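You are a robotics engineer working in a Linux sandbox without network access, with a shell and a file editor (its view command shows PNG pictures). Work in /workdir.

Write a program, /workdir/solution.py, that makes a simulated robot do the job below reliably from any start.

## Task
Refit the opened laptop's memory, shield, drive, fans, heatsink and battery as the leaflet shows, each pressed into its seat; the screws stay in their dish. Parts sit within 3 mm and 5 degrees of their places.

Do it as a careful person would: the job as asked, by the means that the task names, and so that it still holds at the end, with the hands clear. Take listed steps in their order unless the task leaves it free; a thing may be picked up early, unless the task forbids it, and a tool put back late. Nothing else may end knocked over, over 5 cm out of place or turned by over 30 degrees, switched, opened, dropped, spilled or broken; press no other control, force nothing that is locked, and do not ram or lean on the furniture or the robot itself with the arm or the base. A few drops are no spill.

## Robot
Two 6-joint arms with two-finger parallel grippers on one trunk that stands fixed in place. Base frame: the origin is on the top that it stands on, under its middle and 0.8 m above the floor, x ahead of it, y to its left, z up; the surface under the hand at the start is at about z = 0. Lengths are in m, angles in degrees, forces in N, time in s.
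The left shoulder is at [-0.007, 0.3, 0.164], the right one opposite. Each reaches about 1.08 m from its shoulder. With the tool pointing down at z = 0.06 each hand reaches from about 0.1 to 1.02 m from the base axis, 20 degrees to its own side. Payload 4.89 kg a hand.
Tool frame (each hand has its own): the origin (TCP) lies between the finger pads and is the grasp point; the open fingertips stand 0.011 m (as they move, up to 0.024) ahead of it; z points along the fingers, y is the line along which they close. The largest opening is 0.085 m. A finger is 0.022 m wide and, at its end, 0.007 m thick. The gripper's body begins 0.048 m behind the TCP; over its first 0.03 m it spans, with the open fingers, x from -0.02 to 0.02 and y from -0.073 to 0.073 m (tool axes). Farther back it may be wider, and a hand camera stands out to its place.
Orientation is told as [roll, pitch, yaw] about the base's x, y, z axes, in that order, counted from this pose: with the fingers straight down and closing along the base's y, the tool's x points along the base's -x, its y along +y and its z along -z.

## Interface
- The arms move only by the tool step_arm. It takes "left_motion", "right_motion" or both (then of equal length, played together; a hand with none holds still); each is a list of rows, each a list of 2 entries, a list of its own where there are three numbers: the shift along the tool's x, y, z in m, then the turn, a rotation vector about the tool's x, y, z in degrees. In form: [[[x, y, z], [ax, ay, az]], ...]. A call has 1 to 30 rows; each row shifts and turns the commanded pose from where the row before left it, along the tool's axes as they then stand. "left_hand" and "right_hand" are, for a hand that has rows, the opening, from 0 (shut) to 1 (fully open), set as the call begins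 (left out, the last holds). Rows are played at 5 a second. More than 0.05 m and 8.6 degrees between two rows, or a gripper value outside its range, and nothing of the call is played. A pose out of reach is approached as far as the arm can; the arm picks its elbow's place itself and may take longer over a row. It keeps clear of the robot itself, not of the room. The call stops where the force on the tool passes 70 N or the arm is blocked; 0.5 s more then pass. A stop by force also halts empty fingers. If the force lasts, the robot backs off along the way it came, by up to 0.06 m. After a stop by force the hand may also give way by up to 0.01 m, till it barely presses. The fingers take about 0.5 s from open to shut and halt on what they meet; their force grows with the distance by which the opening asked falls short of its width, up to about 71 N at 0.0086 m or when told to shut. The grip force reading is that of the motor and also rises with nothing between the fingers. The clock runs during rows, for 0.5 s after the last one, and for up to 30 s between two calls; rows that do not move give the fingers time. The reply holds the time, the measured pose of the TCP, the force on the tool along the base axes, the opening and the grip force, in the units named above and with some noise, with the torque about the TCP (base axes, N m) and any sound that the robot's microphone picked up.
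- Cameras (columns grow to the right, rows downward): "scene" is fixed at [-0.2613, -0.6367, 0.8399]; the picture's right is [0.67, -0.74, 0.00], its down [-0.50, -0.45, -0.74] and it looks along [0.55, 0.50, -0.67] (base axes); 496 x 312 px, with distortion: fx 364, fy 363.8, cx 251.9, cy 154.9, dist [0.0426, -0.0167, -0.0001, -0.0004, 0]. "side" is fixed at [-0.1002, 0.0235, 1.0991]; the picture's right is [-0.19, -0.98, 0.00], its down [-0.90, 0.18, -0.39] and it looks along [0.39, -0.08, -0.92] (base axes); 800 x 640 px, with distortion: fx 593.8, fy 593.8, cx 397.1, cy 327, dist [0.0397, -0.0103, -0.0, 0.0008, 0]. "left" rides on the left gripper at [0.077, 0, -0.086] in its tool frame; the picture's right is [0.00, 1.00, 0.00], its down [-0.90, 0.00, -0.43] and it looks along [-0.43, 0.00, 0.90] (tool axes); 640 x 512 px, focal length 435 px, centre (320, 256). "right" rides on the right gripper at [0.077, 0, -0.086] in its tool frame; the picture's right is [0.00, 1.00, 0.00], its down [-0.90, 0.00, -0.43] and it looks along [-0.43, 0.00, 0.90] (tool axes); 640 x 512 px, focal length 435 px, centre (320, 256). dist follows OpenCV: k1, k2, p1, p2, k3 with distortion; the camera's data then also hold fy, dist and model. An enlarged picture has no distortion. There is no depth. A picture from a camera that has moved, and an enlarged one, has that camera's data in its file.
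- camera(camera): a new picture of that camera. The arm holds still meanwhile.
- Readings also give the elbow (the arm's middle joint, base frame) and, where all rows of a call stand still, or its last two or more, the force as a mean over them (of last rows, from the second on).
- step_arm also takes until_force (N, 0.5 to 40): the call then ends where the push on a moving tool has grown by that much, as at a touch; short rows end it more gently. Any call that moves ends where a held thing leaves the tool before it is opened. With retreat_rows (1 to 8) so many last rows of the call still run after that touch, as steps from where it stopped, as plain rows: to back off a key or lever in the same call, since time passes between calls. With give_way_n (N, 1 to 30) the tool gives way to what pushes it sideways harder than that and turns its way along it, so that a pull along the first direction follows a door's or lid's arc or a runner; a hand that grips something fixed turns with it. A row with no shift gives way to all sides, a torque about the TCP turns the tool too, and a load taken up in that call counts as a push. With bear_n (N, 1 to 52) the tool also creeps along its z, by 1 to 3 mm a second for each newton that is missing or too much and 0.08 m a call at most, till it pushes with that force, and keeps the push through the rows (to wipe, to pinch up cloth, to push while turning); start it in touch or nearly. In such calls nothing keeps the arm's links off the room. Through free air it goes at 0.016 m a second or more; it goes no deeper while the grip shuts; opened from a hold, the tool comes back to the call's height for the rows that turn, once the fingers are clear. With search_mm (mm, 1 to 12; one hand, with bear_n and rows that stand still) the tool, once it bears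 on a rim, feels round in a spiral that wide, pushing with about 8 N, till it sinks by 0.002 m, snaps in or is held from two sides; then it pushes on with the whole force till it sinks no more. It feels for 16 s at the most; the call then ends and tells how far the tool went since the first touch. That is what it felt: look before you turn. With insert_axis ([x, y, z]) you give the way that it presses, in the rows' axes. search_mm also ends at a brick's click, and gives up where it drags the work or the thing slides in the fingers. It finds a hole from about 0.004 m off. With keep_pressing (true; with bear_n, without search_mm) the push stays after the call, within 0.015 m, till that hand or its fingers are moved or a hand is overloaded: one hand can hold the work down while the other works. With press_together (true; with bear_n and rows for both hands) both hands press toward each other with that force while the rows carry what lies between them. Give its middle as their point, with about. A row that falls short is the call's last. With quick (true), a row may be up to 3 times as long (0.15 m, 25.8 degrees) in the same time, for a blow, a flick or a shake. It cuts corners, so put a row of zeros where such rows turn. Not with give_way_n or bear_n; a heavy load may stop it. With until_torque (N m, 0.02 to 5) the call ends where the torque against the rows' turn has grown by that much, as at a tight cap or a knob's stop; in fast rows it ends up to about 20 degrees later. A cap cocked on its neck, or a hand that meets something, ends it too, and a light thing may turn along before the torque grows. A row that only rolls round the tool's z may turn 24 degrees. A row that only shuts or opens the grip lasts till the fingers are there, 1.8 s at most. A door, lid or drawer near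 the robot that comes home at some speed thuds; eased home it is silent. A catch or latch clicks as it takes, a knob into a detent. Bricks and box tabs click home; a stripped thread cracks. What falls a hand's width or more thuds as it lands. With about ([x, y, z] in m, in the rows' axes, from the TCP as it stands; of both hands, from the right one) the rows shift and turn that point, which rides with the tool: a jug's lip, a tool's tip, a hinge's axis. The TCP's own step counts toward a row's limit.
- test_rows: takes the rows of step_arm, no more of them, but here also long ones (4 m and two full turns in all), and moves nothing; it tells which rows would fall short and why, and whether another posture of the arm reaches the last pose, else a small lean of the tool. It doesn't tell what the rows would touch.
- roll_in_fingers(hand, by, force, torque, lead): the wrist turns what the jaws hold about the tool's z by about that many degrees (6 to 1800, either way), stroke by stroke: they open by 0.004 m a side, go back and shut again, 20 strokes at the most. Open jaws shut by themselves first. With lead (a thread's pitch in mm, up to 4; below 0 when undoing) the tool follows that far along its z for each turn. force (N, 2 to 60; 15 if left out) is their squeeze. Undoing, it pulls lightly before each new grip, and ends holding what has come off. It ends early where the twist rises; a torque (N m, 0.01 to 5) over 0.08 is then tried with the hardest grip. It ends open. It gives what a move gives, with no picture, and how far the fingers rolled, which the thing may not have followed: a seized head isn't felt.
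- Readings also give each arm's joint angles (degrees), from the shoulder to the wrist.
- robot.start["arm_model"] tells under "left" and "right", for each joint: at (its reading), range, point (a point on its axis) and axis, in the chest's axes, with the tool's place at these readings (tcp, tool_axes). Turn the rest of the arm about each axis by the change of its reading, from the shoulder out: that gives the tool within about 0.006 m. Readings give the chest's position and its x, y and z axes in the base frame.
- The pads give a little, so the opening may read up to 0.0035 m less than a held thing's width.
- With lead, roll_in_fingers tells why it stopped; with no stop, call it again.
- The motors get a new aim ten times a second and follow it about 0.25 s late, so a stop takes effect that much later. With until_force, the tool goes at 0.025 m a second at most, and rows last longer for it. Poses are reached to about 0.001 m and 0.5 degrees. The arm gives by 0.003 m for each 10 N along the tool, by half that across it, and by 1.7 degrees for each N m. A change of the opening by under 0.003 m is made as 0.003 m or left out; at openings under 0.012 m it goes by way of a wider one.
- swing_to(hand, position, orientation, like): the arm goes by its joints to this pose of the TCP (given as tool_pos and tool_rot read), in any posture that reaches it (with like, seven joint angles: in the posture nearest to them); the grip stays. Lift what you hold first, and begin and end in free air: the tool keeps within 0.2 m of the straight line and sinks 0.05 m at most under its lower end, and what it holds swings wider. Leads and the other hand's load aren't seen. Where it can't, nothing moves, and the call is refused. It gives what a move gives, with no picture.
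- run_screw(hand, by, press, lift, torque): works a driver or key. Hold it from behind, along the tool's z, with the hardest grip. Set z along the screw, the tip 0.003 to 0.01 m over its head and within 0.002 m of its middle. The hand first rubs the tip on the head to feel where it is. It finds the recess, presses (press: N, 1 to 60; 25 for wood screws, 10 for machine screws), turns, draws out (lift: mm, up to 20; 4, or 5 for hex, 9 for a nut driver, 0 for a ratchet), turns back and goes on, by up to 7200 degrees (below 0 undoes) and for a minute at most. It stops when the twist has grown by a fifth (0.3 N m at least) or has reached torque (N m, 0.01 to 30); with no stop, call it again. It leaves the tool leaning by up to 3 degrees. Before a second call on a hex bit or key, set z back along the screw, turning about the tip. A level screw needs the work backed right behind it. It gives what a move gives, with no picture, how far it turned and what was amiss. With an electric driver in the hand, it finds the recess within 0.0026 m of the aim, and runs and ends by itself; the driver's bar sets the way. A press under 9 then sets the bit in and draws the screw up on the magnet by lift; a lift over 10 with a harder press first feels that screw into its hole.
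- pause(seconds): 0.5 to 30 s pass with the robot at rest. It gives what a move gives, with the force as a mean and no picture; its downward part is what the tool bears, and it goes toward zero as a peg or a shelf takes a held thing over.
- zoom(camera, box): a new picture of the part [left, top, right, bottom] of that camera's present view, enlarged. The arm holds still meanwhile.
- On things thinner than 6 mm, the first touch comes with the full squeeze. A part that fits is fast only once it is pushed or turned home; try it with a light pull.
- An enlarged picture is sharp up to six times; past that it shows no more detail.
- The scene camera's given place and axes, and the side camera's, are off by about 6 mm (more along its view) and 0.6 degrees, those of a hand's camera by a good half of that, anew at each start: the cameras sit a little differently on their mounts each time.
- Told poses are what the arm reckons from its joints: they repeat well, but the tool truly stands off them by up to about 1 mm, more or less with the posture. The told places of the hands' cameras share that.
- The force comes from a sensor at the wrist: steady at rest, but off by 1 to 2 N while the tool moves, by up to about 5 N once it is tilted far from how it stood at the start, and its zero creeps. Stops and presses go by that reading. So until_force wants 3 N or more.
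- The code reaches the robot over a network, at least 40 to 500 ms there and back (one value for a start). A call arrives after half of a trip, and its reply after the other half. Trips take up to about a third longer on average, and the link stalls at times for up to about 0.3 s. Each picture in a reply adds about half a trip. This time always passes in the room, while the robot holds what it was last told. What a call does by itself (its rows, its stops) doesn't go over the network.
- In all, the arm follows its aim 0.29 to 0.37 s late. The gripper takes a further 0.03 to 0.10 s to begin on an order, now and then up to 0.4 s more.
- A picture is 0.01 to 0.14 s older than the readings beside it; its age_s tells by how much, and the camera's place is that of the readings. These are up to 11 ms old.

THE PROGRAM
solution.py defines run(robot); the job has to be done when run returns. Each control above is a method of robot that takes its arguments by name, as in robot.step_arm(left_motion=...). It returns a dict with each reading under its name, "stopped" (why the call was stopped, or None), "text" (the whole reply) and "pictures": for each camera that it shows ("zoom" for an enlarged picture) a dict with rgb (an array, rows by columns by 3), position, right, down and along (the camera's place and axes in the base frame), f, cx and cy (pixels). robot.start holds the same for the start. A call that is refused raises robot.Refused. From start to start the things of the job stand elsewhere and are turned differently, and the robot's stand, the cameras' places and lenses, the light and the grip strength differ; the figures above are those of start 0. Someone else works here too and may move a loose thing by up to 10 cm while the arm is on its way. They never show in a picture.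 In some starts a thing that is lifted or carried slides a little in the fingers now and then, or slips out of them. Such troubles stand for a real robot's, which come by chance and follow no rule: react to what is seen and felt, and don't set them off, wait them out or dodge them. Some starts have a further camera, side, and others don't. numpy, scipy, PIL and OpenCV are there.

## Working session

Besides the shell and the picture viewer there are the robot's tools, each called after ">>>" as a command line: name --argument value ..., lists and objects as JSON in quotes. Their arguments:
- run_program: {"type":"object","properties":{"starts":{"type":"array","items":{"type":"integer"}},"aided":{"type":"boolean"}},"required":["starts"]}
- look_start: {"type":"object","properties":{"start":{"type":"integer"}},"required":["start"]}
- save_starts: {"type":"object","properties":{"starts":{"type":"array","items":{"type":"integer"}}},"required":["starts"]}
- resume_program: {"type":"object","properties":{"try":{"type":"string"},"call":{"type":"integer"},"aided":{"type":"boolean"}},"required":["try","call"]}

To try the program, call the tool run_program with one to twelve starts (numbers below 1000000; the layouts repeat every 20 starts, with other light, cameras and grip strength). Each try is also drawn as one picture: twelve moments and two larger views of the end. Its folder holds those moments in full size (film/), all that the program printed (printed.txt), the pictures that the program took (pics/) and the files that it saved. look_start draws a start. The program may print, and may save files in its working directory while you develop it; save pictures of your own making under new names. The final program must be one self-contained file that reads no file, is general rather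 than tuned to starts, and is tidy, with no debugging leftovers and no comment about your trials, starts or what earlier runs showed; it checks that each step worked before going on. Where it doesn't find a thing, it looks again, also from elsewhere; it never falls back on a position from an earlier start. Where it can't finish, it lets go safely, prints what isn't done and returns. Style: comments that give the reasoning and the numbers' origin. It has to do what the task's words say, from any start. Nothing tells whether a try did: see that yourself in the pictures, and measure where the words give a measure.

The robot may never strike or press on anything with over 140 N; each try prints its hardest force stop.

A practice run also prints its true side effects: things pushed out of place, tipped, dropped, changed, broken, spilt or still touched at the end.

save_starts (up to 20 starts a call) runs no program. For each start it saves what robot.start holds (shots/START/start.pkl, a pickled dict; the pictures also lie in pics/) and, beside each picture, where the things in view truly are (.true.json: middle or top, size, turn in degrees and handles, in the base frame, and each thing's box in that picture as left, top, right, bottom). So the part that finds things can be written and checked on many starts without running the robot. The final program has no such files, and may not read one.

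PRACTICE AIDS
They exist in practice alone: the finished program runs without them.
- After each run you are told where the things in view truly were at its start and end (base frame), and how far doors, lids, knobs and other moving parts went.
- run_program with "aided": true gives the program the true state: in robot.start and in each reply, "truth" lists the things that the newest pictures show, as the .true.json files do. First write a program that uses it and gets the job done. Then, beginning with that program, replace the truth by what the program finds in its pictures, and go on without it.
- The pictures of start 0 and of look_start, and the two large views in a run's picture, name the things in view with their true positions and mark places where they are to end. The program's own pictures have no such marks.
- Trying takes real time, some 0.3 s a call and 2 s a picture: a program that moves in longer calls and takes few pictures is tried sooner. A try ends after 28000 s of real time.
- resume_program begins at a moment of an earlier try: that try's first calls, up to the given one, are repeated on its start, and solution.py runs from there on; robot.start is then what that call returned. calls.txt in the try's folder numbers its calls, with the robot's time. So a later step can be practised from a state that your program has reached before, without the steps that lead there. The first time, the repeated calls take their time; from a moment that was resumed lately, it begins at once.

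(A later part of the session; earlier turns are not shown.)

```bash
cd /workdir && cat src/z_dev.py; cat mk.sh; cat ev.py; grep -h '!!!!' runs/103_start*/log.txt | cut -c1-200 | head -50
```

```text
# ======================================================================== development only
import pickle, time as _time, traceback
np.set_printoptions(precision=2, suppress=True, linewidth=170)
DEV = dict(n=0, link=None, shots={}, states={}, cpu=0)
NAMES = {id(v): k for k, v in list(globals().items()) if isinstance(v, Drawing)}
def ps(T): return 'None' if T is None else '(%.2f %.2f %.2f | %.2f %.2f %.2f)' % (*T[:3, 3] * 1000, *turn_of(T))
import builtins
def log(*a):
    with open('log.txt', 'a') as f: builtins.print('%3d %6.1f' % (DEV['n'], DEV['link'].now['time_s'] if DEV['link'] else 0), *a, file=f)
def print(*a): log('!!!!', *a); DEV.setdefault('said', []).append(str(a[0])[:60])
def _wrap(owner, name, after):
    old = getattr(owner, name) if not isinstance(owner, dict) else owner[name]
    def new(*a, **k):
        r = old(*a, **k); after(r, *a, **k); return r
    if isinstance(owner, dict): owner[name] = new
    else: setattr(owner, name, new)
def _call(r, link, name, **k):
    if DEV.get('job'): DEV['states'][DEV['n']] = snapshot(DEV['job'])
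    DEV['n'] += 1; DEV['link'] = link; DEV['truth'] = r.get('truth') or DEV.get('truth')
    notes = [l[:200] for l in r['text'].split('\n') if l.startswith(('heard', 'stopped'))]
    if name == 'step_arm':
        h = 'left' if 'left_motion' in k else 'right'
        if notes or 'bear_n' in k or 'until_force' in k or (h + '_hand' in k and not np.any(k[h + '_motion'])):
            T = leaning(r[h + '_tool_pos'], *r[h + '_tool_rot'][::-1])
            log('   ', h, {x: round(v, 3) for x, v in k.items() if isinstance(v, (int, float))}, 'tip', carry(T, -UP * tip_ahead(r[h + '_grip_width'])) * 1000, r[h + '_tool_rot'],
                'F', r[h + '_contact_force'], 'w', r[h + '_grip_width'], r[h + '_grasp_force'], [n[:22] + n[30:62] if n.startswith('stopped in') and 'changed' in n else n for n in notes] or '')
    if name == 'camera':
        DEV['pic'] = r['pictures'][k['camera']]
_wrap(Link, 'call', _call)
_wrap(Job, '__init__', lambda r, job, robot: DEV.update(job=job, link=job.link))
BY = {p.name: p for p in PARTS}
def snapshot(job):
    return pickle.dumps(dict(laptop=job.laptop, places={p.name: T for p, T in job.places.items()}, seated={p.name: T for p, T in job.seated.items()},
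        sounds=list(job.link.sounds), hushed=job.hushed, arm=job.arm.name, arms={a.name: (a.mount, a.calibrated) for a in job.arms}))
def restore(robot, state, n):
    robot.start.setdefault('arm_model', {h: dict(point=[[0.06, y, 0.0]]) for h, y in (('left', 0.42), ('right', -0.42))})
    job, s = Job(robot), pickle.loads(state); DEV['n'] = n
    job.laptop = s['laptop']; job.places = {BY[k]: T for k, T in s['places'].items()}; job.seated = {BY[k]: T for k, T in s['seated'].items()}
    job.link.sounds += s.get('sounds', ['snap'] * len(job.seated)); DEV['ns'] = len(job.link.sounds); job.hushed = s.get('hushed', len(job.seated))
    for a in job.arms:
        a.mount[:], a.calibrated = s['arms'][a.name]
        if a.name == s['arm']: job.arm = a
    return job
def truth(*names):
    for t in DEV['truth'] or []:
        if any(n in t['name'] for n in names) and 'blue' not in t['name']: log('   TRUE', t['name'], t['centre'], t.get('yaw'), t.get('tilt'), t.get('foot_top_z'))
def _look(v, arm):
    v.n = DEV['n']
    DEV['shots'][v.n] = dict(jpg=cv2.imencode('.jpg', DEV['pic']['rgb'], [1, 95])[1], cam={k: x for k, x in DEV['pic'].items() if k != 'rgb'}, arm=arm.name, hand=arm.pose, width=arm.width, mount=arm.mount.copy(), truth=DEV['truth'], fits=[])
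_wrap(Arm, 'look', _look)
def _locate(r, drawing, guess, views, radius, turn, covers=(), **k):
    log('  locate', NAMES[id(drawing)], [v.n for v in views], ps(r[0]), '%.2f' % r[1], 'moved', ps(inverse(guess) @ r[0]))
    for v in views: DEV['shots'][v.n]['fits'].append(dict(name=NAMES[id(drawing)], pose=r[0], share=r[1], guess=guess, views=[v.n for v in views], covers=[(NAMES[id(d)], T) for d, T in covers], options=k, radius=radius, turn=turn))
_wrap(globals(), 'locate', _locate)
_wrap(Bench, 'spot_laptop', lambda r, job, v: log('  spot laptop', v.n, ps(r)))
_wrap(Bench, 'spot_part', lambda r, job, part, v: log('  spot', part.name, v.n, ps(r)))
_wrap(Arm, 'push', lambda r, arm, f: DEV.setdefault('pushes', []).append('%d:%.2f%s' % (f, DEV['job'].height() * 1000, '' if DEV.get('ns', 0) == len(arm.link.sounds) else str(arm.link.sounds[DEV.get('ns', 0):]))) or DEV.update(ns=len(arm.link.sounds)))
_wrap(Job, 'touch', lambda r, job, part, spot, *a: DEV.update(pushes=['t:%.2f%s' % (job.height() * 1000, job.link.sounds[DEV.get('ns', 0):] or '')], ns=len(job.link.sounds)))
_wrap(Job, 'bear_down', lambda r, job, part, spot, forces: log('PRESSED', part.name, '%.0f' % (spot[1] * 1000), 'proud %.2f' % (float(DEV['pushes'][0][2:].split('[')[0]) - carry(job.laptop @ part.seat, spot)[2] * 1000), 'loose', job.loose(), job.arm.name, job.arm.read('tool_rot')[1], *DEV['pushes'], job.link.sounds[DEV['ns']:] or ''))
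_wrap(Bench, 'calibrate', lambda r, job, g: log('calibrated', r, job.arm.name, ps(job.arm.mount), 'laptop', ps(job.laptop)))
_wrap(Job, 'sight_both', lambda r, job, part, held: log(' offset', part.name, ps(job.offset(part, job.arm.pose @ r[0])), 'held', ps(r[0]), r[1]))
_wrap(Job, 'inspect', lambda r, job, part: (log(' INSPECT', part.name, job.arm.name, ps(r[1])), truth(TRUE[part.name])))
def _state(off, H=[p for p in PARTS if len(p.ends)][0]):
    (rx, ry, rz), (lx, ly, lz) = (carry(off, H.ends) - H.ends) * 1000
    return '[y%.2f Lx%.1f z%.1f Rx%.1f z%.1f p%.1f]' % (off[1, 3] * 1000, lx, lz, rx, rz, turn_of(off)[1])
_wrap(Job, 'inspect', lambda r, job, part: len(part.ends) and part.miss(r[1]) < 0.03 and log('HSTATE', _state(r[1]), 'loose', job.loose(), ''.join(w[0] for w in job.link.sounds[job.hushed:])))
_wrap(Job, 'refit', lambda r, job, part: log('==== SEATED', part.name, ps(inverse(part.seat) @ job.seated[part])))
TRUE = {'memory': 'memory module', 'drive': 'teal ssd', 'shield': 'shield', 'brown fan': 'brown cool', 'black fan': 'black cool', 'heatsink': 'heatsink', 'battery': 'laptop battery'}
for _n in ('slide', 'pick', 'place', 'nudge', 'shuffle'):
    def _pre(old, n=_n):
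        def new(job, part, *a): log('>>', n, part.name, *(['grip', part.grips.index(a[0]), 'at', ps(inverse(job.laptop) @ job.places[part])] if n == 'pick' else [])); return old(job, part, *a)
        return new
    setattr(Job, _n, _pre(getattr(Job, _n)))
_run = run
def run(robot):
    t = _time.time()
    try:
        globals().get('dev_run', _run)(robot)
    except Exception:
        log(traceback.format_exc(limit=-4)); builtins.print(traceback.format_exc(limit=0)[-150:])
    DEV['states'][DEV['n']] = snapshot(DEV['job'])
    pickle.dump(DEV['shots'], open('shots.pkl', 'wb')); pickle.dump(DEV['states'], open('states.pkl', 'wb'))
    job = DEV['job']
    builtins.print('real %.0f s; %d troubles; ' % (_time.time() - t, len(DEV.get('said', []))) + ''.join(x[0] for x in job.link.sounds), len(job.seated), 'seated')
_follow = Arm.follow
def follow(arm, poses, width=None, **k):
    """simulated slip: the fingers open after DEV['drop'] metres of the carry"""
    if DEV.get('drop') is not None and arm.read('grasp_force') > 3:
        last = arm.pose
        for i, p in enumerate(poses):
            DEV['drop'] -= np.linalg.norm((p - last)[:2, 3]); last = p
            if DEV['drop'] < 0:
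                DEV['drop'] = None; _follow(arm, poses[:i + 1], width, **k)
                log('#### DROP at', ps(inverse(DEV['job'].laptop) @ arm.pose))
                try: _follow(arm, poses[i:i + 3], arm.width + 0.006)
                except Trouble: pass
                raise Slip('dropped')
    return _follow(arm, poses, width, **k)
Arm.follow = follow
def with_drops(robot, counts, seed, span=(0.03, 0.98)):
    rng = np.random.default_rng(seed + int(robot.start['pictures']['left']['rgb'].sum()) % 100000); counts = dict(counts)
    old = Job.approach
    def approach(job, part, held):
        if counts.get(part.name):
            counts[part.name] -= 1
            DEV['drop'] = rng.uniform(*span) * np.linalg.norm((job.laptop @ part.seat - job.arm.pose @ held)[:2, 3])
        try: return old(job, part, held)
        finally: DEV['drop'] = None
    Job.approach = approach
#!/bin/sh
# mk.sh            final program;  mk.sh dev [extra.py]  with logging
cd /workdir
cat src/a_head.py src/b_draw0.py src/b_draw1.py src/c_vision.py src/d_arm.py src/e_job.py > solution.py
[ -n "$1" ] && cat src/z_dev.py $2 >> solution.py
python3 -c "import solution"
# ev.py RUN : per part, where it was dropped and what it took
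import sys,glob,re
for d in sorted(glob.glob('/workdir/runs/%03d_start*'%int(sys.argv[1])),key=lambda d:int(d.split('start')[1])):
    try: L=open(d+'/log.txt').read().split('\n')
    except FileNotFoundError: print(d,'no log'); continue
    out=[];cur=[];n0=0
    for l in L:
        m=re.match(r'\s*(\d+)\s+[\d.]+ (.*)',l)
        if not m: continue
        n,t=int(m[1]),m[2]
        if t.startswith('>> pick'):
            g=re.search(r'grip (\d) at \((\S+) (\S+) (\S+) \| (\S+) (\S+)',t); cur.append('g%s'%g[1]+('(%.0f,%.0f,%.0f t%.0f)'%(*map(float,g.groups()[1:4]),(float(g[5])**2+float(g[6])**2)**.5) if 'DROP' in cur[-3:] else ''))
        elif t.startswith('#### DROP'): cur.append('DROP')
        elif t.startswith('>> slide'): cur.append('s')
        elif t.startswith('>> nudge'): cur.append('N')
        elif t.startswith('>> shuffle'): cur.append('SH')
        elif t.startswith('PRESSED'): cur.append('p')
        elif t.startswith('==== SEATED') or t.endswith('into its seat'):
            name=re.search('memory|drive|shield|brown|black|heatsink|battery',t)[0]
            s=' '.join(cur).replace('g0 DROP !between ','D ').replace(' !','!').replace('p p','pp').replace('p p','pp').replace('p p','pp')
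            out.append('  %s %s [%d-%d] %s'%(name,'ok' if 'SEATED' in t else 'FAIL',n0,n,s[:int(sys.argv[2]) if sys.argv[2:] else 230])); cur=[]; n0=n
        elif t.startswith('!!!!'):
            cur.append('!'+next((k for k in('between','room','nowhere','laptop is not','was taken','where it was','short','arrive','reaches','under','shifting') if k in t),t[-30:]).replace('laptop is not','laptop').replace('where it was','moved').replace('was taken','held'))
    print(d[-11:]); print('\n'.join(out)); 
    if cur: print('  ...',' '.join(cur)[:200])
 82  167.5 !!!! black fan: the black fan is not between the fingers
 35   83.2 !!!! brown fan: the brown fan is not between the fingers
 66  150.6 !!!! brown fan: the fingers find no room beside the brown fan
 79  172.3 !!!! brown fan: the fingers find no room beside the brown fan
 93  195.0 !!!! brown fan: the fingers find no room beside the brown fan
378  781.7 !!!! the load shifted
111  228.2 !!!! black fan: the black fan is not between the fingers
130  256.8 !!!! black fan: the black fan is not between the fingers
146  283.8 !!!! black fan: the fingers find no room beside the black fan
162  305.5 !!!! black fan: the fingers find no room beside the black fan
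174  323.0 !!!! black fan: the fingers find no room beside the black fan
188  345.6 !!!! black fan: the fingers find no room beside the black fan
201  364.5 !!!! black fan: the fingers find no room beside the black fan
216  385.8 !!!! black fan: the fingers find no room beside the black fan
243  426.3 !!!! black fan: the fingers find no room beside the black fan
255  443.4 !!!! black fan: the fingers find no room beside the black fan
268  461.9 !!!! black fan: the fingers find no room beside the black fan
280  479.9 !!!! black fan: the fingers find no room beside the black fan
296  502.1 !!!! black fan: the fingers find no room beside the black fan
312  524.5 !!!! black fan: the fingers find no room beside the black fan
343  570.2 !!!! black fan: the fingers find no room beside the black fan
666 1241.4 !!!! the heatsink is not between the fingers
678 1267.6 !!!! the fingers find no room beside the heatsink
105  229.7 !!!! black fan: the black fan is not between the fingers
 51  114.8 !!!! brown fan: the brown fan is not between the fingers
641 1478.3 !!!! the fingers find no room beside the heatsink
656 1511.8 !!!! the fingers find no room beside the heatsink
 43   93.4 !!!! brown fan: the fingers find no room beside the brown fan
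126  224.9 !!!! black fan: the black fan is not between the fingers
224  450.1 !!!! the heatsink does not show in the hand as it was taken
```

```bash
cd /workdir && for s in 0 5 12 1 3; do echo "== $s"; grep -E 'PRESSED|CYCLE FAST' runs/103_start$s/log.txt | tail -n 26 | cut -c1-170; done
```

```text
== 0
551 1302.1 PRESSED brown fan 0 proud -0.27 loose 2 left 0.3 t:14.09['snap'] 10:14.01 2:14.11 
559 1320.3 PRESSED black fan 0 proud -0.31 loose 1 left -0.1 t:14.03['snap'] 10:14.01 2:14.03 
633 1522.1 PRESSED heatsink 165 proud 1.22 loose 3 left 0.2 t:15.89 20:14.23 10:14.41 2:15.39 
645 1544.1 PRESSED brown fan 0 proud -0.21 loose 2 left -0.1 t:14.11['snap'] 10:14.01 2:14.11 
657 1567.7 PRESSED black fan 0 proud -0.14 loose 1 left -0.1 t:14.11['snap'] 10:14.09 2:14.11 
671 1595.2 PRESSED heatsink 5 proud 1.58 loose 1 left 0.5 t:16.11 10:15.81 25:15.19['snap'] 10:15.37 2:14.75['pop'] 
683 1617.8 PRESSED brown fan 0 proud -0.19 loose 1 left 0.1 t:14.13 10:14.01 2:14.13 
691 1635.8 PRESSED black fan 0 proud -0.04 loose 1 left 0.1 t:14.21 10:14.11 2:14.13 
707 1669.1 PRESSED heatsink 5 proud 0.18 loose 1 left 1.2 t:14.71 10:14.61 25:14.61['snap', 'pop'] 52:14.42 25:14.46 10:14.54 2:14.80['snap'] ['pop']
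718 1692.7 PRESSED brown fan 0 proud -0.41 loose 1 left -0.1 t:13.91['pop'] 10:13.81 25:13.79 10:13.79 2:13.91 
729 1717.7 PRESSED black fan 0 proud -0.12 loose 1 left 0.2 t:14.13 10:14.11 25:14.03 10:14.13 2:14.11 
742 1746.8 PRESSED heatsink 5 proud 0.08 loose 1 left 1.1 t:14.61 10:14.39 25:14.41['snap', 'pop'] 52:14.25 25:14.26 10:14.66 2:14.74['snap'] ['pop']
757 1778.5 PRESSED brown fan 0 proud -0.33 loose 1 left 0.5 t:13.99['pop'] 10:13.91 25:13.91 52:13.83 25:13.89 10:13.99 2:14.15 
769 1806.8 PRESSED black fan 0 proud -0.14 loose 1 left 0.4 t:14.11 10:13.99 25:13.93 52:13.91 25:13.93 10:14.01 2:14.07 
774 1814.0 CYCLE FAST False ssspspspspsp [y-0.35 Lx-1.7 z3.1 Rx0.0 z-1.0 p-0.3]
834 1974.5 PRESSED heatsink 165 proud 1.15 loose 2 left 0.0 t:15.91 20:14.19 10:14.39 2:15.33 
844 1993.9 PRESSED brown fan 0 proud -0.49 loose 2 left 0.1 t:13.89 10:13.83 2:13.93 
852 2012.0 PRESSED black fan 0 proud -0.15 loose 1 left 0.1 t:14.01['snap'] 10:14.03 2:14.03 
866 2039.8 PRESSED heatsink 5 proud 1.58 loose 1 left 0.4 t:16.11 10:15.83 25:14.97['snap'] 10:15.09 2:15.17 ['pop']
878 2062.2 PRESSED brown fan 0 proud -0.31 loose 1 left 0.3 t:14.07['pop'] 10:14.01 2:14.09 
890 2085.7 PRESSED black fan 0 proud 0.17 loose 1 left 0.0 t:14.33 10:14.21 2:14.23 
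902 2113.7 PRESSED heatsink 5 proud 0.26 loose 1 left 1.2 t:14.79 10:14.69 25:14.61['snap', 'pop'] 52:14.30 25:14.44 10:14.54 2:14.62['snap'] ['pop']
913 2137.4 PRESSED brown fan 0 proud -0.25 loose 1 left 0.0 t:14.13['pop'] 10:14.01 25:14.01 10:14.01 2:14.23 
927 2166.1 PRESSED black fan 0 proud 0.15 loose 1 left 0.1 t:14.31 10:14.21 25:14.11 10:14.21 2:14.23 
939 2191.3 PRESSED heatsink 5 proud 0.08 loose 0 left 0.2 t:14.61 10:14.63 25:14.53['snap'] 10:14.61 2:14.69 
944 2198.4 CYCLE FAST True sspspsps [y-0.36 Lx-0.2 z-0.1 Rx-0.1 z-0.9 p-0.1]
== 5
102  202.0 PRESSED brown fan 0 proud 0.04 loose 0 right 0.4 t:14.09['snap'] 10:13.99 25:13.93 52:13.81 25:13.89 10:14.03 2:14.07 
167  332.2 PRESSED black fan 0 proud 0.15 loose 0 left 0.5 t:14.21['snap'] 10:14.13 25:14.11 52:14.03 25:14.11 10:14.07 2:14.25 
328  726.2 PRESSED brown fan 0 proud 0.18 loose 2 left 0.1 t:14.01['pop'] 10:13.91 2:14.11 
336  743.6 PRESSED black fan 0 proud -0.07 loose 1 left 0.0 t:13.93['snap'] 10:13.91 2:14.13 
397  902.2 PRESSED brown fan 0 proud 0.25 loose 3 left 0.1 t:14.03 10:14.01 2:13.99 ['pop']
407  922.3 PRESSED black fan 0 proud 0.32 loose 2 left 0.0 t:14.23['pop', 'snap'] 10:14.11 2:14.23 
512 1210.0 PRESSED brown fan 0 proud 0.18 loose 2 left 0.0 t:14.21['snap'] 10:14.11 2:14.33 
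522 1230.0 PRESSED black fan 0 proud -0.22 loose 1 left -0.2 t:13.99['snap'] 10:13.87 2:14.09 
532 1251.4 PRESSED heatsink 5 proud 1.72 loose 1 left 0.2 t:16.13 10:15.93 25:15.41['snap'] 10:15.51 2:15.49 ['pop']
544 1273.4 PRESSED brown fan 0 proud 0.16 loose 1 left 0.2 t:14.19['pop'] 10:14.11 2:14.21 
552 1291.0 PRESSED black fan 0 proud 0.02 loose 1 left 0.0 t:14.23 10:14.11 2:14.23 
564 1318.2 PRESSED heatsink 5 proud 0.32 loose 1 left 1.5 t:14.73 10:14.63 25:14.61['snap', 'pop'] 52:14.32 25:14.29 10:14.50['snap'] 2:14.68 ['pop']
576 1342.6 PRESSED brown fan 0 proud 0.18 loose 1 left 0.0 t:14.21['pop'] 10:14.11 25:14.11 10:14.11 2:14.23 
587 1366.2 PRESSED black fan 0 proud -0.02 loose 1 left 0.0 t:14.19 10:14.09 25:14.07 10:14.11 2:14.33 
599 1390.7 PRESSED heatsink 5 proud 0.12 loose 2 left 0.2 t:14.53 10:14.43 25:14.33['snap'] 10:14.51 2:14.49['pop', 'pop'] 
614 1421.4 PRESSED brown fan 0 proud 0.06 loose 2 left 0.5 t:14.09 10:14.07 25:13.99 52:13.93 25:14.01 10:13.99 2:14.15 
627 1450.3 PRESSED black fan 0 proud -0.18 loose 1 left 0.3 t:14.03['snap'] 10:14.01 25:13.89 52:13.89 25:13.93 10:13.99 2:13.97 
632 1457.2 CYCLE FAST False ssspspspspps [y-0.39 Lx-0.1 z0.2 Rx-0.3 z-1.2 p0.1]
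== 12
 63  135.2 PRESSED brown fan 0 proud -0.31 loose 0 left 0.9 t:13.79['snap'] 10:13.69 25:13.71 52:13.61 25:13.69 10:13.71 2:13.96 
131  253.9 PRESSED black fan 0 proud -0.15 loose 0 left 0.7 t:13.93['snap'] 10:13.83 25:13.73 52:13.73 25:13.71 10:13.73 2:13.70 
191  399.5 PRESSED brown fan 0 proud -0.16 loose 1 left -0.2 t:13.89['snap'] 10:13.87 2:13.89 
347  765.1 PRESSED brown fan 0 proud -0.54 loose 2 left 0.0 t:13.71['pop', 'snap', 'pop'] 10:13.63 2:13.71 
355  781.8 PRESSED black fan 0 proud -0.78 loose 2 left -0.1 t:13.63['snap', 'pop'] 10:13.63 2:13.81 
367  805.7 PRESSED heatsink 5 proud 1.07 loose 1 left 0.8 t:15.71 10:15.49 25:14.23['snap'] 10:14.31 2:14.58 
376  823.0 PRESSED brown fan 0 proud -0.24 loose 1 left 0.1 t:14.01['snap', 'pop'] 10:13.93 2:13.91 
384  839.7 PRESSED black fan 0 proud -0.68 loose 1 left 0.0 t:13.73 10:13.73 2:13.83 
396  865.5 PRESSED heatsink 5 proud -0.13 loose 1 left 1.5 t:14.51 10:14.39 25:14.49['snap', 'pop'] 52:14.04 25:14.24 10:14.32 2:14.45 
406  886.2 PRESSED brown fan 0 proud -0.44 loose 0 left 0.1 t:13.81['snap'] 10:13.73 25:13.71 10:13.73 2:13.81 
411  892.9 CYCLE FAST True spsspsps [y-0.09 Lx-0.2 z0.7 Rx-0.0 z-1.1 p-0.1]
== 1
 74  145.7 PRESSED brown fan 0 proud -0.00 loose 0 right 0.6 t:14.11['snap'] 10:13.99 25:14.01 52:13.91 25:13.99 10:13.99 2:13.92 
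137  259.0 PRESSED black fan 0 proud -0.34 loose 0 left 0.4 t:13.83['snap'] 10:13.71 25:13.69 52:13.59 25:13.73 10:13.69 2:13.85 
233  441.3 PRESSED brown fan 0 proud -0.61 loose 1 left -0.1 t:13.61['snap'] 10:13.59 2:13.81 
388  802.8 PRESSED brown fan 0 proud -0.58 loose 2 left 0.0 t:13.63['snap'] 10:13.61 2:13.73 
397  819.9 PRESSED black fan 0 proud -0.37 loose 2 left 0.0 t:13.43['snap', 'pop'] 10:13.43 2:13.63 
538 1147.8 PRESSED brown fan 0 proud -0.71 loose 2 left -0.1 t:13.51['snap'] 10:13.49 2:13.61 
547 1164.9 PRESSED black fan 0 proud -0.25 loose 1 left 0.2 t:13.59['snap'] 10:13.53 2:13.59 
559 1188.9 PRESSED heatsink 5 proud 1.50 loose 1 left 1.1 t:15.81 10:15.61 25:15.39 52:14.27['snap'] 25:14.30 10:14.26['pop'] 2:14.32 
567 1204.2 PRESSED brown fan 0 proud -0.71 loose 1 left 0.1 t:13.51['snap'] 10:13.51 2:13.71['pop'] 
579 1224.1 PRESSED black fan 0 proud -0.11 loose 1 left 0.0 t:13.73 10:13.63 2:13.73 
595 1253.3 PRESSED heatsink 5 proud 0.18 loose 1 left 1.1 t:14.49 10:14.37 25:14.31 52:14.00 25:14.08 10:14.34 2:14.32 
605 1272.7 PRESSED brown fan 0 proud -0.51 loose 0 left 0.0 t:13.71['snap'] 10:13.71 25:13.61 10:13.73 2:13.83 
610 1278.8 CYCLE FAST True ssspsps [y0.05 Lx-1.2 z3.0 Rx0.3 z-0.9 p0.1]
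== 3
 82  185.4 PRESSED brown fan 0 proud -0.32 loose 0 right 0.6 t:13.91['snap'] 10:13.89 25:13.83 52:13.71 25:13.81 10:13.87 2:13.81 
167  369.1 PRESSED black fan 0 proud -0.32 loose 0 left 0.3 t:13.81['snap'] 10:13.71 25:13.69 52:13.61 25:13.73 10:13.71 2:13.87 
364  892.0 PRESSED brown fan 0 proud 0.11 loose 1 left -0.2 t:13.89['snap'] 10:13.77 2:13.99 
423 1056.7 PRESSED brown fan 0 proud 0.12 loose 1 left 0.1 t:13.81['snap'] 10:13.81 2:13.91 
436 1085.9 PRESSED heatsink 5 proud 1.90 loose 1 left 1.4 t:15.91 10:15.71 25:14.77 52:14.44 25:14.64 10:15.40 2:15.70 
444 1103.8 PRESSED brown fan 0 proud 0.24 loose 1 left -0.2 t:13.93 10:13.89 2:13.89 
452 1122.2 PRESSED black fan 0 proud 0.07 loose 1 left 0.1 t:13.81 10:13.73 2:13.81 
468 1155.9 PRESSED heatsink 5 proud 1.80 loose 1 left 1.4 t:15.81 10:15.61 25:14.81 52:14.50 25:14.64 10:15.20 2:15.79 
473 1163.3 CYCLE FAST False s [y-0.97 Lx-0.4 z1.2 Rx4.4 z0.9 p-0.0]
529 1321.5 PRESSED brown fan 0 proud -0.33 loose 1 left 0.0 t:13.83['snap'] 10:13.81 2:14.03 
542 1348.9 PRESSED heatsink 5 proud 1.38 loose 0 left 0.0 t:15.81 10:15.51 25:14.63['snap'] 10:14.73 2:14.63 
547 1356.5 CYCLE FAST True ss [y0.02 Lx0.1 z-0.0 Rx-0.1 z-0.5 p0.0]
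```

```bash
cd /workdir && cat lg.sh; awk '$1>=660 && $1<=708' runs/103_start0/log.txt | cut -c1-210; echo; awk '$1>=928 && $1<=944' runs/103_start0/log.txt | cut -c1-210
```

```text
#!/bin/sh
# lg.sh RUN_startS [from] [to] : the main lines of the log;  with V=1 also the moves
f=$(ls /workdir/runs/*$1/log.txt)
if [ -n "$V" ]; then pat="  locate "; else pat="  locate \|TRUE\| tip \[\| offset "; fi
( [ -n "$L" ] && cat $f || grep -v "$pat" $f; [ -z "$V" ] && grep "heard\|blocked" $f ) | sort -n -s -k1,1 | awk -v a=${2:-0} -v b=${3:-99999} '$1+0>=a && $1+0<=b' | sed 's/^ *\([0-9]*\) *[0-9.]* */\1 /; s/ROW[0-9]*he force on the tool changed by*/touch/; s/stopped in row [0-9]* (.\{0,8\}he force on the tool changed by*/touch/; s/  */ /g; s/{.until_force.: 3.5}/dn/' | cut -c1-170
661 1574.5     left {'until_force': 3.5} tip [ 269.14 -293.9    21.53] [0.0, -0.1, -0.1] F [0.4, 0.3, -0.4] w 0.0 57.1 
666 1582.6     left {'until_force': 3.5} tip [ 269.14 -294.4    16.13] [0.0, -0.1, -0.1] F [-0.1, 0.3, 0.0] w 0.0 61.2 ['stopped in row 9 (leftthe force on the tool changed by']
667 1585.2     left {'give_way_n': 2, 'bear_n': 10} tip [ 269.44 -294.43   15.83] [-0.3, -0.1, -0.1] F [-1.0, 0.0, 9.6] w 0.0 60.7 
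668 1587.7     left {'give_way_n': 2, 'bear_n': 25} tip [ 269.22 -294.15   15.23] [-0.6, 0.2, -0.1] F [-1.4, 1.2, 25.5] w 0.0 60.6 ['heard: snap']
669 1590.2     left {'give_way_n': 2, 'bear_n': 10} tip [ 269.17 -294.14   15.43] [-0.1, 0.3, -0.1] F [0.4, 1.4, 11.6] w 0.0 60.5 
670 1592.8     left {'give_way_n': 2, 'bear_n': 2} tip [ 268.33 -292.66   14.83] [0.1, 0.4, -0.1] F [0.6, 0.2, 0.5] w 0.0 61.1 ['heard: pop']
671 1595.2 PRESSED heatsink 5 proud 1.58 loose 1 left 0.5 t:16.11 10:15.81 25:15.19['snap'] 10:15.37 2:14.75['pop'] 
675 1602.3     left {'until_force': 3.5} tip [ 250.96 -178.34   18.43] [-0.1, 0.1, 0.4] F [0.2, 0.6, -0.6] w 0.0 56.5 
680 1610.4     left {'until_force': 3.5} tip [ 251.5  -177.94   14.13] [-0.1, 0.0, 0.4] F [0.3, 0.2, -0.4] w 0.0 56.7 ['stopped in row 8 (leftthe force on the tool changed by']
681 1612.9     left {'give_way_n': 2, 'bear_n': 10} tip [ 251.54 -177.93   14.03] [-0.3, -0.1, 0.4] F [0.7, 0.5, 8.5] w 0.0 61.1 
682 1615.5     left {'give_way_n': 2, 'bear_n': 2} tip [ 251.2  -177.58   14.13] [-0.2, 0.0, 0.4] F [1.4, -0.9, 2.0] w 0.0 56.6 
683 1617.8 PRESSED brown fan 0 proud -0.19 loose 1 left 0.1 t:14.13 10:14.01 2:14.13 
687 1625.7     left {'until_force': 3.5} tip [ 247.56 -412.58   18.93] [-0.2, 0.1, -0.6] F [0.1, 0.2, -0.5] w 0.0 57.0 
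688 1628.3     left {'until_force': 3.5} tip [ 247.86 -412.78   14.23] [-0.2, 0.1, -0.6] F [0.0, 0.4, 0.1] w 0.0 57.2 ['stopped in row 9 (leftthe force on the tool changed by']
689 1630.8     left {'give_way_n': 2, 'bear_n': 10} tip [ 247.84 -412.77   14.13] [-0.4, -0.1, -0.6] F [0.7, 0.8, 9.9] w 0.0 60.4 
690 1633.4     left {'give_way_n': 2, 'bear_n': 2} tip [ 247.5  -412.28   14.13] [-0.2, 0.0, -0.6] F [0.3, 0.5, 2.3] w 0.0 56.6 
691 1635.8 PRESSED black fan 0 proud -0.04 loose 1 left 0.1 t:14.21 10:14.11 2:14.13 
695 1642.9     left {'until_force': 3.5} tip [ 268.86 -293.96   20.73] [0.1, 0.1, -0.1] F [0.3, 0.2, -0.4] w 0.0 56.7 
700 1651.2     left {'until_force': 3.5} tip [ 268.76 -293.86   14.73] [0.1, 0.1, -0.1] F [0.1, 0.5, 0.1] w 0.0 60.8 ['stopped in row 10 (lef the force on the tool changed b']
701 1653.8     left {'give_way_n': 2, 'bear_n': 10} tip [ 268.86 -293.88   14.63] [-0.2, 0.1, -0.1] F [-1.2, -0.9, 9.3] w 0.0 60.1 
702 1656.4     left {'give_way_n': 2, 'bear_n': 25} tip [ 268.76 -293.67   14.63] [-0.4, 0.1, -0.1] F [-1.3, 1.3, 25.3] w 0.0 60.5 ['heard: snap, pop']
703 1658.9     left {'give_way_n': 2, 'bear_n': 52} tip [ 268.85 -293.71   14.53] [-0.5, 0.6, -0.1] F [1.1, 0.4, 51.9] w 0.0 61.2 
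704 1661.5     left {'give_way_n': 2, 'bear_n': 25} tip [ 268.82 -293.68   14.63] [-0.2, 0.9, -0.1] F [1.0, 0.5, 24.9] w 0.0 61.0 
705 1664.1     left {'give_way_n': 2, 'bear_n': 10} tip [ 268.68 -293.5    14.73] [0.0, 1.0, -0.1] F [1.1, -1.6, 10.7] w 0.0 60.5 
706 1666.7     left {'give_way_n': 2, 'bear_n': 2} tip [ 268.1  -292.23   15.03] [0.4, 1.2, -0.1] F [1.0, -0.6, 2.4] w 0.0 60.9 ['heard: snap']
707 1669.1     left {} tip [ 267.2  -292.33   42.93] [0.4, 1.2, -0.1] F [-0.2, 0.4, -1.6] w 0.0 56.6 ['heard: pop']
707 1669.1 PRESSED heatsink 5 proud 0.18 loose 1 left 1.2 t:14.71 10:14.61 25:14.61['snap', 'pop'] 52:14.42 25:14.46 10:14.54 2:14.80['snap'] ['pop']

931 2173.1     left {'until_force': 3.5} tip [ 266.86 -292.72   21.83] [0.2, 0.1, -0.1] F [0.5, 0.2, -0.7] w 0.0 56.7 
934 2178.7     left {'until_force': 3.5} tip [ 266.66 -292.66   14.63] [0.1, 0.1, -0.1] F [0.5, 0.2, -0.1] w 0.0 60.4 ['stopped in row 10 (lef the force on the tool changed b']
935 2181.2     left {'give_way_n': 2, 'bear_n': 10} tip [ 266.7  -292.7    14.63] [0.0, 0.0, -0.1] F [0.8, 1.2, 9.8] w 0.0 61.1 
936 2183.9     left {'give_way_n': 2, 'bear_n': 25} tip [ 266.7  -292.77   14.53] [-0.4, 0.0, -0.1] F [-1.3, 1.6, 25.1] w 0.0 61.0 ['heard: snap']
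937 2186.4     left {'give_way_n': 2, 'bear_n': 10} tip [ 266.66 -292.5    14.63] [0.0, 0.1, -0.1] F [1.1, 0.8, 9.4] w 0.0 61.0 
938 2188.9     left {'give_way_n': 2, 'bear_n': 2} tip [ 266.22 -291.82   14.73] [0.2, 0.2, -0.1] F [0.8, 0.0, 2.6] w 0.0 60.9 
939 2191.3 PRESSED heatsink 5 proud 0.08 loose 0 left 0.2 t:14.61 10:14.63 25:14.53['snap'] 10:14.61 2:14.69 
944 2198.4   locate HEATSINK [942, 944] (253.55 -297.55 15.09 | 0.72 -0.25 -0.26) 0.66 moved (-0.40 -0.13 -0.96 | 0.72 -0.25 -0.10)
944 2198.4   locate HEATSINK [942, 944] (254.05 -297.64 13.43 | 0.16 -0.04 -0.47) 0.66 moved (0.10 -0.23 -1.57 | 0.16 -0.04 -0.32)
944 2198.4   locate HEATSINK [942, 944] (253.55 -297.55 15.08 | 0.72 -0.26 -0.25) 0.66 moved (-0.40 -0.13 10.08 | 0.72 -0.26 -0.10)
944 2198.4   locate HEATSINK [942, 944] (254.05 -297.64 13.43 | 0.16 -0.04 -0.48) 0.66 moved (0.10 -0.32 2.41 | 2.42 -0.03 -0.33)
944 2198.4   locate HEATSINK [942, 944] (253.55 -297.55 15.09 | 0.72 -0.26 -0.26) 0.66 moved (-0.40 0.03 4.09 | -1.55 -0.26 -0.10)
944 2198.4   locate HEATSINK [942, 944] (254.04 -297.64 13.42 | 0.16 -0.09 -0.47) 0.66 moved (0.39 -0.23 2.39 | 0.14 6.97 -0.33)
944 2198.4   locate HEATSINK [942, 944] (254.05 -297.64 13.43 | 0.16 -0.01 -0.48) 0.66 moved (-0.20 -0.23 2.42 | 0.18 -7.06 -0.32)
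944 2198.4   locate LAPTOP [942, 944] (291.89 -296.15 -0.15 | 0.02 0.07 -0.58) 0.94 moved (0.07 -0.13 -0.31 | -0.03 -0.07 -0.02)
944 2198.4  INSPECT heatsink left (-0.14 -0.36 -0.57 | 0.14 -0.08 0.03)
944 2198.4    TRUE heatsink [0.255, -0.297, 0.011] -91.0 0 [0.008, 0.015]
944 2198.4 HSTATE [y-0.36 Lx-0.2 z-0.1 Rx-0.1 z-0.9 p-0.1] loose 0 psppssppssspspspspsppsspspsps
944 2198.4 CYCLE FAST True sspspsps [y-0.36 Lx-0.2 z-0.1 Rx-0.1 z-0.9 p-0.1]
```

```bash
cd /workdir && ls runs | sed 's/_start.*//' | uniq -c | tail -n 25 | tr '\n' ' '; echo; python3 ev.py 98 | grep -E 'start|heatsink|\.\.\.' | cut -c1-150; grep -h 'PRESSED heatsink 5' runs/09[0-9]_start*/log.txt | grep snap | sed 's/^ *[0-9]* *[0-9.]* PRESSED heatsink 5//' | cut -c1-140 | head -60
```

```text
      1 079       1 080       1 081       1 082      12 083       1 084       1 085       1 086       1 087       1 088      12 089       8 090       1 091       8 092       1 093       8 094       1 095       1 096       8 097      12 098       1 099       1 100       1 101       1 102      10 103 
098_start40
  heatsink ok [410-486] g0 pp
  ... !!!!! All parts are refitted.
098_start41
  heatsink ok [341-481] g0 SH pp SH SH pp
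  ... !!!!! All parts are refitted.
098_start42
  heatsink ok [498-688] g0 SH pp SH SH pp SH pp
  ... !!!!! All parts are refitted.
098_start43
  heatsink ok [359-516] g0 pp SH SH SH pp
  ... !!!!! All parts are refitted.
098_start44
  heatsink ok [317-1038] g0 pppppp SH SH ppppppppppppppp SH!room pppppppppppp SH!room pppppppppppp SH!room ppp
  ... !!!!! All parts are refitted.
098_start45
  heatsink ok [310-416] g0 SH ppp
  ... !!!!! All parts are refitted.
098_start46
  heatsink ok [335-501] g0 pp SH SH SH ppppp
  ... !!!!! All parts are refitted.
098_start47
  heatsink ok [321-401] g0!between g1 pp
  ... !!!!! All parts are refitted.
098_start48
  ... g0 !between g0 !room g1 !room g2 g0 !room g1 !short g2 !room g3 !short g4 !short N g0 !room g1 !short g2 !room s g3 !short g4 !room N g0 !room g
098_start49
  heatsink ok [300-537] g0 ppppppp SH SH SH ppppp
  ... !!!!! All parts are refitted.
098_start52
  heatsink ok [338-539] g0 ppppp SH SH SH ppppp
  ... !!!!! All parts are refitted.
098_start58
  ... g0 p s p s p s p g0 !room p s p s p s p g1 p s p s p s p g0 !room p s p s p !, black fan, heatsink, battery
 proud 1.44 loose 0 left 1.2 t:16.13 10:15.81 25:15.01 52:13.98['snap'] 25:14.06 10:14.14 2:14.30 
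 proud 1.67 loose 0 left 0.5 t:16.01 10:15.83 25:14.35['snap'] 10:14.47 2:14.53 
 proud 2.47 loose 1 left 1.5 t:16.79['pop'] 10:16.21 25:15.63 52:14.16['snap'] 25:14.24 10:14.29 2:14.25 
 proud 1.13 loose 0 left 0.1 t:14.91 10:14.71 25:13.63['snap'] 10:13.73 2:13.71 
 proud 3.75 loose 1 left 0.0 t:17.93['pop', 'snap', 'pop', 'snap'] 10:17.59 2:17.83 
 proud 4.56 loose 1 left 0.2 t:18.69['pop', 'snap', 'pop', 'snap'] 10:18.41 2:18.59 
 proud 1.23 loose 1 left 0.4 t:15.81 10:15.59 25:15.19['snap'] 10:15.17 2:15.05 ['pop']
 proud 1.39 loose 0 left 1.4 t:15.89 10:15.71 25:14.97 52:14.08['snap'] 25:14.14 10:14.20 2:14.67 
 proud 1.55 loose 1 left 0.2 t:15.79 10:15.51 25:14.39['snap'] 10:14.51 2:14.59['pop'] 
 proud 1.71 loose 1 left 0.2 t:16.19 10:15.89 25:14.81['snap'] 10:14.93 2:15.29 
 proud 1.07 loose 0 left 1.3 t:15.61 10:15.41 25:15.09 52:14.10['snap'] 25:14.14 10:14.22 2:14.19 
 proud 1.46 loose 0 left 1.8 t:15.91 10:15.73 25:15.53 52:13.90['snap'] 25:14.07 10:14.27 2:14.31 
 proud 1.88 loose 1 left 2.8 t:16.12['pop', 'snap', 'pop', 'snap', 'pop', 'snap'] 10:15.84 25:14.57['snap', 'pop'] 52:14.75 25:14.94 10:15.0
 proud 1.85 loose 1 left 0.2 t:15.99 10:15.69 25:14.53['snap'] 10:14.61 2:14.69 
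 proud 1.55 loose 0 left 0.3 t:15.81 10:15.51 25:14.41['snap'] 10:14.49 2:14.69 
 proud 1.48 loose 0 left 1.2 t:15.91 10:15.69 25:15.19 52:14.50['snap'] 25:14.56 10:14.76 2:14.60 
 proud 2.25 loose 0 left 1.4 t:16.63 10:16.43 25:16.23 52:14.81['snap'] 25:14.82 10:15.02 2:14.97 
 proud 1.43 loose 0 left 2.1 t:15.92 10:15.48 25:15.25 52:14.25['snap'] 25:14.49 10:14.61 2:14.54 
 proud 3.21 loose 1 left 0.3 t:17.27['snap'] 10:17.11 2:17.27 
 proud 0.72 loose 0 left 0.3 t:14.87 10:14.69 25:13.81['snap'] 10:13.89 2:14.27 
 proud 1.49 loose 1 left 0.1 t:15.91 10:15.71 25:14.73['snap'] 10:14.83 2:14.51['pop'] 
 proud -0.03 loose 2 left 0.4 t:14.39 10:14.39 25:14.17['snap'] 10:14.45 2:14.33['pop', 'pop'] 
 proud 0.01 loose 1 left 1.1 t:14.43 10:14.33 25:14.31['snap', 'pop'] 52:14.10 25:14.20 10:14.26 2:14.24['snap', 'pop'] 
 proud 0.03 loose 2 left 0.1 t:14.39 10:14.31 25:14.33['snap'] 10:14.81 2:14.51['pop', 'pop'] 
 proud 0.05 loose 1 left 1.1 t:14.41 10:14.33 25:14.27['snap', 'pop'] 52:14.10 25:14.18 10:14.24['snap'] 2:14.32['pop'] 
 proud 0.35 loose 1 left 0.6 t:14.71['pop'] 10:14.59 25:14.45 52:14.39['snap'] 25:14.45 10:14.55 2:14.52['pop'] 
 proud 0.07 loose 1 left 1.2 t:14.43 10:14.33 25:14.29['snap', 'pop'] 52:14.15 25:14.16 10:14.22['snap'] 2:14.60['pop'] 
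 proud 0.15 loose 2 left 1.1 t:14.51 10:14.43 25:14.51['snap', 'pop'] 52:14.08 25:14.26 10:14.12 2:14.42['pop'] 
 proud 0.07 loose 2 left 1.3 t:14.43 10:14.31 25:14.31['snap', 'pop'] 52:13.94 25:14.04 10:14.32['snap'] 2:14.49['pop', 'pop'] 
 proud 0.07 loose 1 left 0.7 t:14.53 10:14.43 25:14.41['snap', 'pop'] 52:14.27 25:14.33 10:14.23['snap'] 2:14.70['pop'] 
 proud 1.33 loose 0 left 1.6 t:15.59 10:15.31 25:14.63 52:14.23['snap'] 25:14.30 10:14.37 2:14.43 
 proud 1.16 loose 1 left 0.2 t:15.61 10:15.39 25:14.51['snap'] 10:14.61 2:14.71 ['pop']
 proud -0.12 loose 0 left 0.0 t:14.33 10:14.23 25:14.11['snap'] 10:14.21 2:14.53 
 proud 1.87 loose 0 left 0.3 t:16.23 10:16.01 25:14.59['snap'] 10:14.67 2:15.05 
 proud 1.74 loose 1 right 1.5 t:16.02 10:15.77['pop'] 25:15.63 52:14.44['snap'] 25:14.65 10:14.84 2:15.05 
 proud 3.95 loose 1 left -0.2 t:18.39['pop'] 10:18.19['snap'] 2:18.39 
 proud 1.65 loose 1 left 1.2 t:16.09 10:15.91 25:15.73 52:14.43['snap', 'pop'] 25:14.60 10:14.66 2:14.70 
```

```bash
cd /workdir && grep -E 'PRESSED|HSTATE|>> |!!!!' runs/098_start44/log.txt | awk '$1>=317' | sed 's/^ *\([0-9]*\) *[0-9.]* /\1 /' | cut -c1-150; tail -n 2 runs/098_start44/printed.txt runs/103_start0/printed.txt
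```

```text
321 >> pick heatsink grip 0 at (43.43 478.96 18.67 | -0.78 0.38 -0.05)
334 >> place heatsink
360 HSTATE [y-0.39 Lx0.1 z3.6 Rx-0.3 z0.4 p0.1] loose 2 p
368 PRESSED heatsink 165 proud 2.78 loose 2 left -0.1 t:17.43['pop'] 20:15.63 10:15.73 2:16.29 
378 PRESSED brown fan 0 proud -0.21 loose 1 left 0.3 t:14.01 10:13.91['snap'] 2:13.77 
391 PRESSED heatsink 5 proud 1.86 loose 1 left 0.9 t:16.31 10:16.09 25:15.73 52:15.34 25:15.53 10:16.10 2:16.16 
399 PRESSED brown fan 0 proud -0.03 loose 1 left 0.2 t:14.19 10:14.11 2:14.19 
407 PRESSED black fan 0 proud -0.38 loose 1 left 0.2 t:13.69 10:13.61 2:13.79 
422 PRESSED heatsink 5 proud 1.94 loose 1 left 1.1 t:16.39 10:16.19 25:15.51 52:15.10 25:15.28 10:16.14 2:16.32 
427 HSTATE [y-0.60 Lx-0.5 z4.4 Rx-0.5 z0.5 p0.0] loose 1 ps
427 >> shuffle heatsink
447 HSTATE [y0.26 Lx-0.1 z3.0 Rx-0.1 z5.0 p0.1] loose 2 psp
447 >> shuffle heatsink
467 HSTATE [y-0.26 Lx-0.8 z3.6 Rx-0.0 z0.5 p0.2] loose 2 psp
476 PRESSED heatsink 165 proud 1.27 loose 3 left 0.4 t:15.91['pop', 'pop'] 20:14.19 10:14.41 2:15.75 
484 PRESSED brown fan 0 proud -0.37 loose 2 left -0.1 t:13.83['snap'] 10:13.81 2:13.83 
496 PRESSED black fan 0 proud -0.04 loose 1 left 0.2 t:13.99['snap'] 10:14.03 2:14.09 
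507 PRESSED heatsink 5 proud 1.49 loose 1 left 0.1 t:15.91 10:15.71 25:14.73['snap'] 10:14.83 2:14.51['pop'] 
515 PRESSED brown fan 0 proud -0.27 loose 1 left 0.0 t:13.93 10:13.93 2:13.93 
523 PRESSED black fan 0 proud -0.12 loose 1 left -0.2 t:13.91 10:13.89 2:13.91 
536 PRESSED heatsink 5 proud -0.03 loose 2 left 0.4 t:14.39 10:14.39 25:14.17['snap'] 10:14.45 2:14.33['pop', 'pop'] 
550 PRESSED brown fan 0 proud -0.09 loose 2 left 0.1 t:14.11 10:14.13 25:14.01 10:14.03 2:13.91 
562 PRESSED black fan 0 proud -0.22 loose 1 left 0.0 t:13.81['snap'] 10:13.79 25:13.69 10:13.81 2:13.83 
574 PRESSED heatsink 5 proud 0.01 loose 1 left 1.1 t:14.43 10:14.33 25:14.31['snap', 'pop'] 52:14.10 25:14.20 10:14.26 2:14.24['snap', 'pop'] 
586 PRESSED brown fan 0 proud -0.39 loose 1 left 0.3 t:13.81 10:13.79 25:13.71 52:13.61 25:13.71 10:13.81 2:13.67 
602 PRESSED black fan 0 proud -0.14 loose 1 left 0.3 t:13.89 10:13.87 25:13.77 52:13.71 25:13.83 10:13.91 2:14.07 
615 PRESSED memory 0 proud 0.98 loose 1 left 0.1 t:14.11 10:13.93 25:13.63 52:13.40 25:13.61 10:13.93 2:14.11 
629 PRESSED drive 0 proud 0.21 loose 1 left 0.4 t:13.11 10:12.91 25:12.63 52:12.41 25:12.59 10:12.77 2:13.65 
641 PRESSED shield 0 proud -0.64 loose 1 left 0.2 t:13.89 10:13.69 25:13.37 52:13.19 25:13.41 10:13.71 2:13.99 
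646 HSTATE [y-0.51 Lx-0.3 z-0.3 Rx-0.2 z-0.9 p0.0] loose 1 psppssspsppsspsp
646 >> shuffle heatsink
651 !!!! heatsink: the fingers find no room beside the heatsink
658 HSTATE [y-0.55 Lx-0.2 z-0.2 Rx-0.1 z-1.0 p0.2] loose 1 psppssspsppsspsp
671 PRESSED heatsink 5 proud 0.03 loose 2 left 0.1 t:14.39 10:14.31 25:14.33['snap'] 10:14.81 2:14.51['pop', 'pop'] 
683 PRESSED brown fan 0 proud -0.05 loose 2 left -0.2 t:14.09 10:13.99 2:13.89 
694 PRESSED black fan 0 proud 0.05 loose 1 left 0.0 t:14.03['snap'] 10:14.01 2:14.03 
706 PRESSED heatsink 5 proud 0.05 loose 1 left 1.1 t:14.41 10:14.33 25:14.27['snap', 'pop'] 52:14.10 25:14.18 10:14.24['snap'] 2:14.32['pop'] 
720 PRESSED brown fan 0 proud -0.23 loose 1 left 0.2 t:13.91 10:13.93 25:13.83 10:13.93 2:13.69 
734 PRESSED black fan 0 proud -0.25 loose 1 left 0.1 t:13.73['snap'] 10:13.61 25:13.59 10:13.61 2:13.71 ['pop']
749 PRESSED heatsink 5 proud 0.35 loose 1 left 0.6 t:14.71['pop'] 10:14.59 25:14.45 52:14.39['snap'] 25:14.45 10:14.55 2:14.52['pop'] 
763 PRESSED brown fan 0 proud -0.25 loose 1 left 0.4 t:13.89 10:13.79 25:13.71 52:13.61 25:13.71 10:13.79 2:14.05 
777 PRESSED black fan 0 proud 0.31 loose 1 left 0.3 t:14.29 10:14.31 25:14.23 52:14.09 25:14.23 10:14.29 2:13.95 
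791 PRESSED memory 0 proud 1.12 loose 1 left 0.3 t:14.19 10:14.01 25:13.73 52:13.41 25:13.63 10:13.79 2:13.87 
803 PRESSED drive 0 proud 0.17 loose 1 left 0.4 t:13.01 10:12.83 25:12.51 52:12.53 25:12.69 10:12.97 2:13.15 
815 PRESSED shield 0 proud -0.46 loose 1 left 0.2 t:14.01 10:13.83 25:13.51 52:13.29 25:13.53 10:13.81 2:13.99 
820 HSTATE [y-0.38 Lx0.0 z-0.1 Rx-0.1 z-1.0 p-0.0] loose 1 psppssspsppsspspsppsspspspsp
820 >> shuffle heatsink
825 !!!! heatsink: the fingers find no room beside the heatsink
832 HSTATE [y-0.41 Lx0.1 z-0.0 Rx-0.1 z-1.0 p0.1] loose 1 psppssspsppsspspsppsspspspsp
844 PRESSED heatsink 5 proud 0.07 loose 1 left 1.2 t:14.43 10:14.33 25:14.29['snap', 'pop'] 52:14.15 25:14.16 10:14.22['snap'] 2:14.60['pop'] 
856 PRESSED brown fan 0 proud -0.15 loose 1 left 0.0 t:13.93 10:13.93 2:13.91 
864 PRESSED black fan 0 proud -0.18 loose 1 left 0.1 t:13.83 10:13.83 2:13.81 
877 PRESSED heatsink 5 proud 0.15 loose 2 left 1.1 t:14.51 10:14.43 25:14.51['snap', 'pop'] 52:14.08 25:14.26 10:14.12 2:14.42['pop'] 
887 PRESSED brown fan 0 proud -0.15 loose 2 left 0.1 t:13.93 10:13.93 25:13.81 10:13.91 2:13.81 
899 PRESSED black fan 0 proud -0.20 loose 1 left 0.0 t:13.81['snap'] 10:13.69 25:13.67 10:13.71 2:14.03 
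912 PRESSED heatsink 5 proud 0.07 loose 2 left 1.3 t:14.43 10:14.31 25:14.31['snap', 'pop'] 52:13.94 25:14.04 10:14.32['snap'] 2:14.49['pop', 'pop'] 
928 PRESSED brown fan 0 proud -0.21 loose 2 left 0.2 t:13.87 10:13.81 25:13.71 52:13.61 25:13.73 10:13.81 2:13.99 
944 PRESSED black fan 0 proud -0.14 loose 1 left 0.3 t:13.87['snap'] 10:13.81 25:13.73 52:13.61 25:13.73 10:13.81 2:14.07 
956 PRESSED memory 0 proud 1.07 loose 1 left 0.3 t:14.11 10:13.91 25:13.63 52:13.31 25:13.53 10:13.79 2:13.97 
969 PRESSED drive 0 proud 0.08 loose 1 left 0.5 t:12.89 10:12.73 25:12.39 52:12.41 25:12.57 10:12.87 2:13.13 
982 PRESSED shield 0 proud -0.43 loose 1 left 0.0 t:14.01 10:13.83 25:13.53 52:13.38 25:13.59 10:13.91 2:14.03 
987 HSTATE [y-0.47 Lx-0.1 z0.1 Rx-0.4 z-1.0 p-0.0] loose 1 psppssspsppsspspsppsspspspspspspsppsspspps
987 >> shuffle heatsink
995 !!!! heatsink: the fingers find no room beside the heatsink
1002 HSTATE [y-0.39 Lx-0.1 z-0.0 Rx-0.3 z-1.0 p0.1] loose 1 psppssspsppsspspsppsspspspspspspsppsspspps
1017 PRESSED heatsink 5 proud 0.07 loose 1 left 0.7 t:14.53 10:14.43 25:14.41['snap', 'pop'] 52:14.27 25:14.33 10:14.23['snap'] 2:14.70['pop'] 
1025 PRESSED brown fan 0 proud -0.39 loose 1 left 0.2 t:13.81 10:13.81 2:13.99 
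1033 PRESSED black fan 0 proud -0.51 loose 0 left -0.2 t:13.59['snap'] 10:13.49 2:13.59 
1038 HSTATE [y-0.05 Lx0.2 z0.2 Rx-0.1 z-0.9 p0.1] loose 0 psppssspsppsspspsppsspspspspspspsppsspsppsspsps
1058 >> pick battery grip 0 at (187.65 -131.06 6.53 | -0.06 3.11 -0.18)
1068 >> place battery
1070 !!!! battery: the battery is not between the fingers
1076 >> pick battery grip 0 at (137.20 -131.10 16.87 | -0.21 21.86 -1.48)
1083 !!!! battery: the fingers find no room beside the battery
1090 >> pick battery grip 1 at (137.14 -130.90 17.25 | -0.31 21.76 -1.53)
1096 !!!! battery: the fingers find no room beside the battery
1103 >> pick battery grip 2 at (137.05 -130.74 17.34 | -0.32 21.57 -1.54)
1112 !!!! battery: the fingers find no room beside the battery
1119 >> pick battery grip 3 at (137.09 -130.87 17.07 | -0.25 21.69 -1.52)
1133 >> place battery
1161 >> slide battery
1183 PRESSED battery 0 proud 1.91 loose 0 right 0.2 t:16.73 10:16.53 25:15.49['snap'] 10:15.63 2:15.59 
1188 !!!! All parts are refitted.
==> runs/098_start44/printed.txt <==
real 3464 s; 8 troubles; ssssspsppssspsppsspspsppsspspspspspspsppsspsppsspspss 7 seated

==> runs/103_start0/printed.txt <==
real 2916 s; 0 troubles; sspsppssppssspspspspsppsspspsps 2 seated
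```

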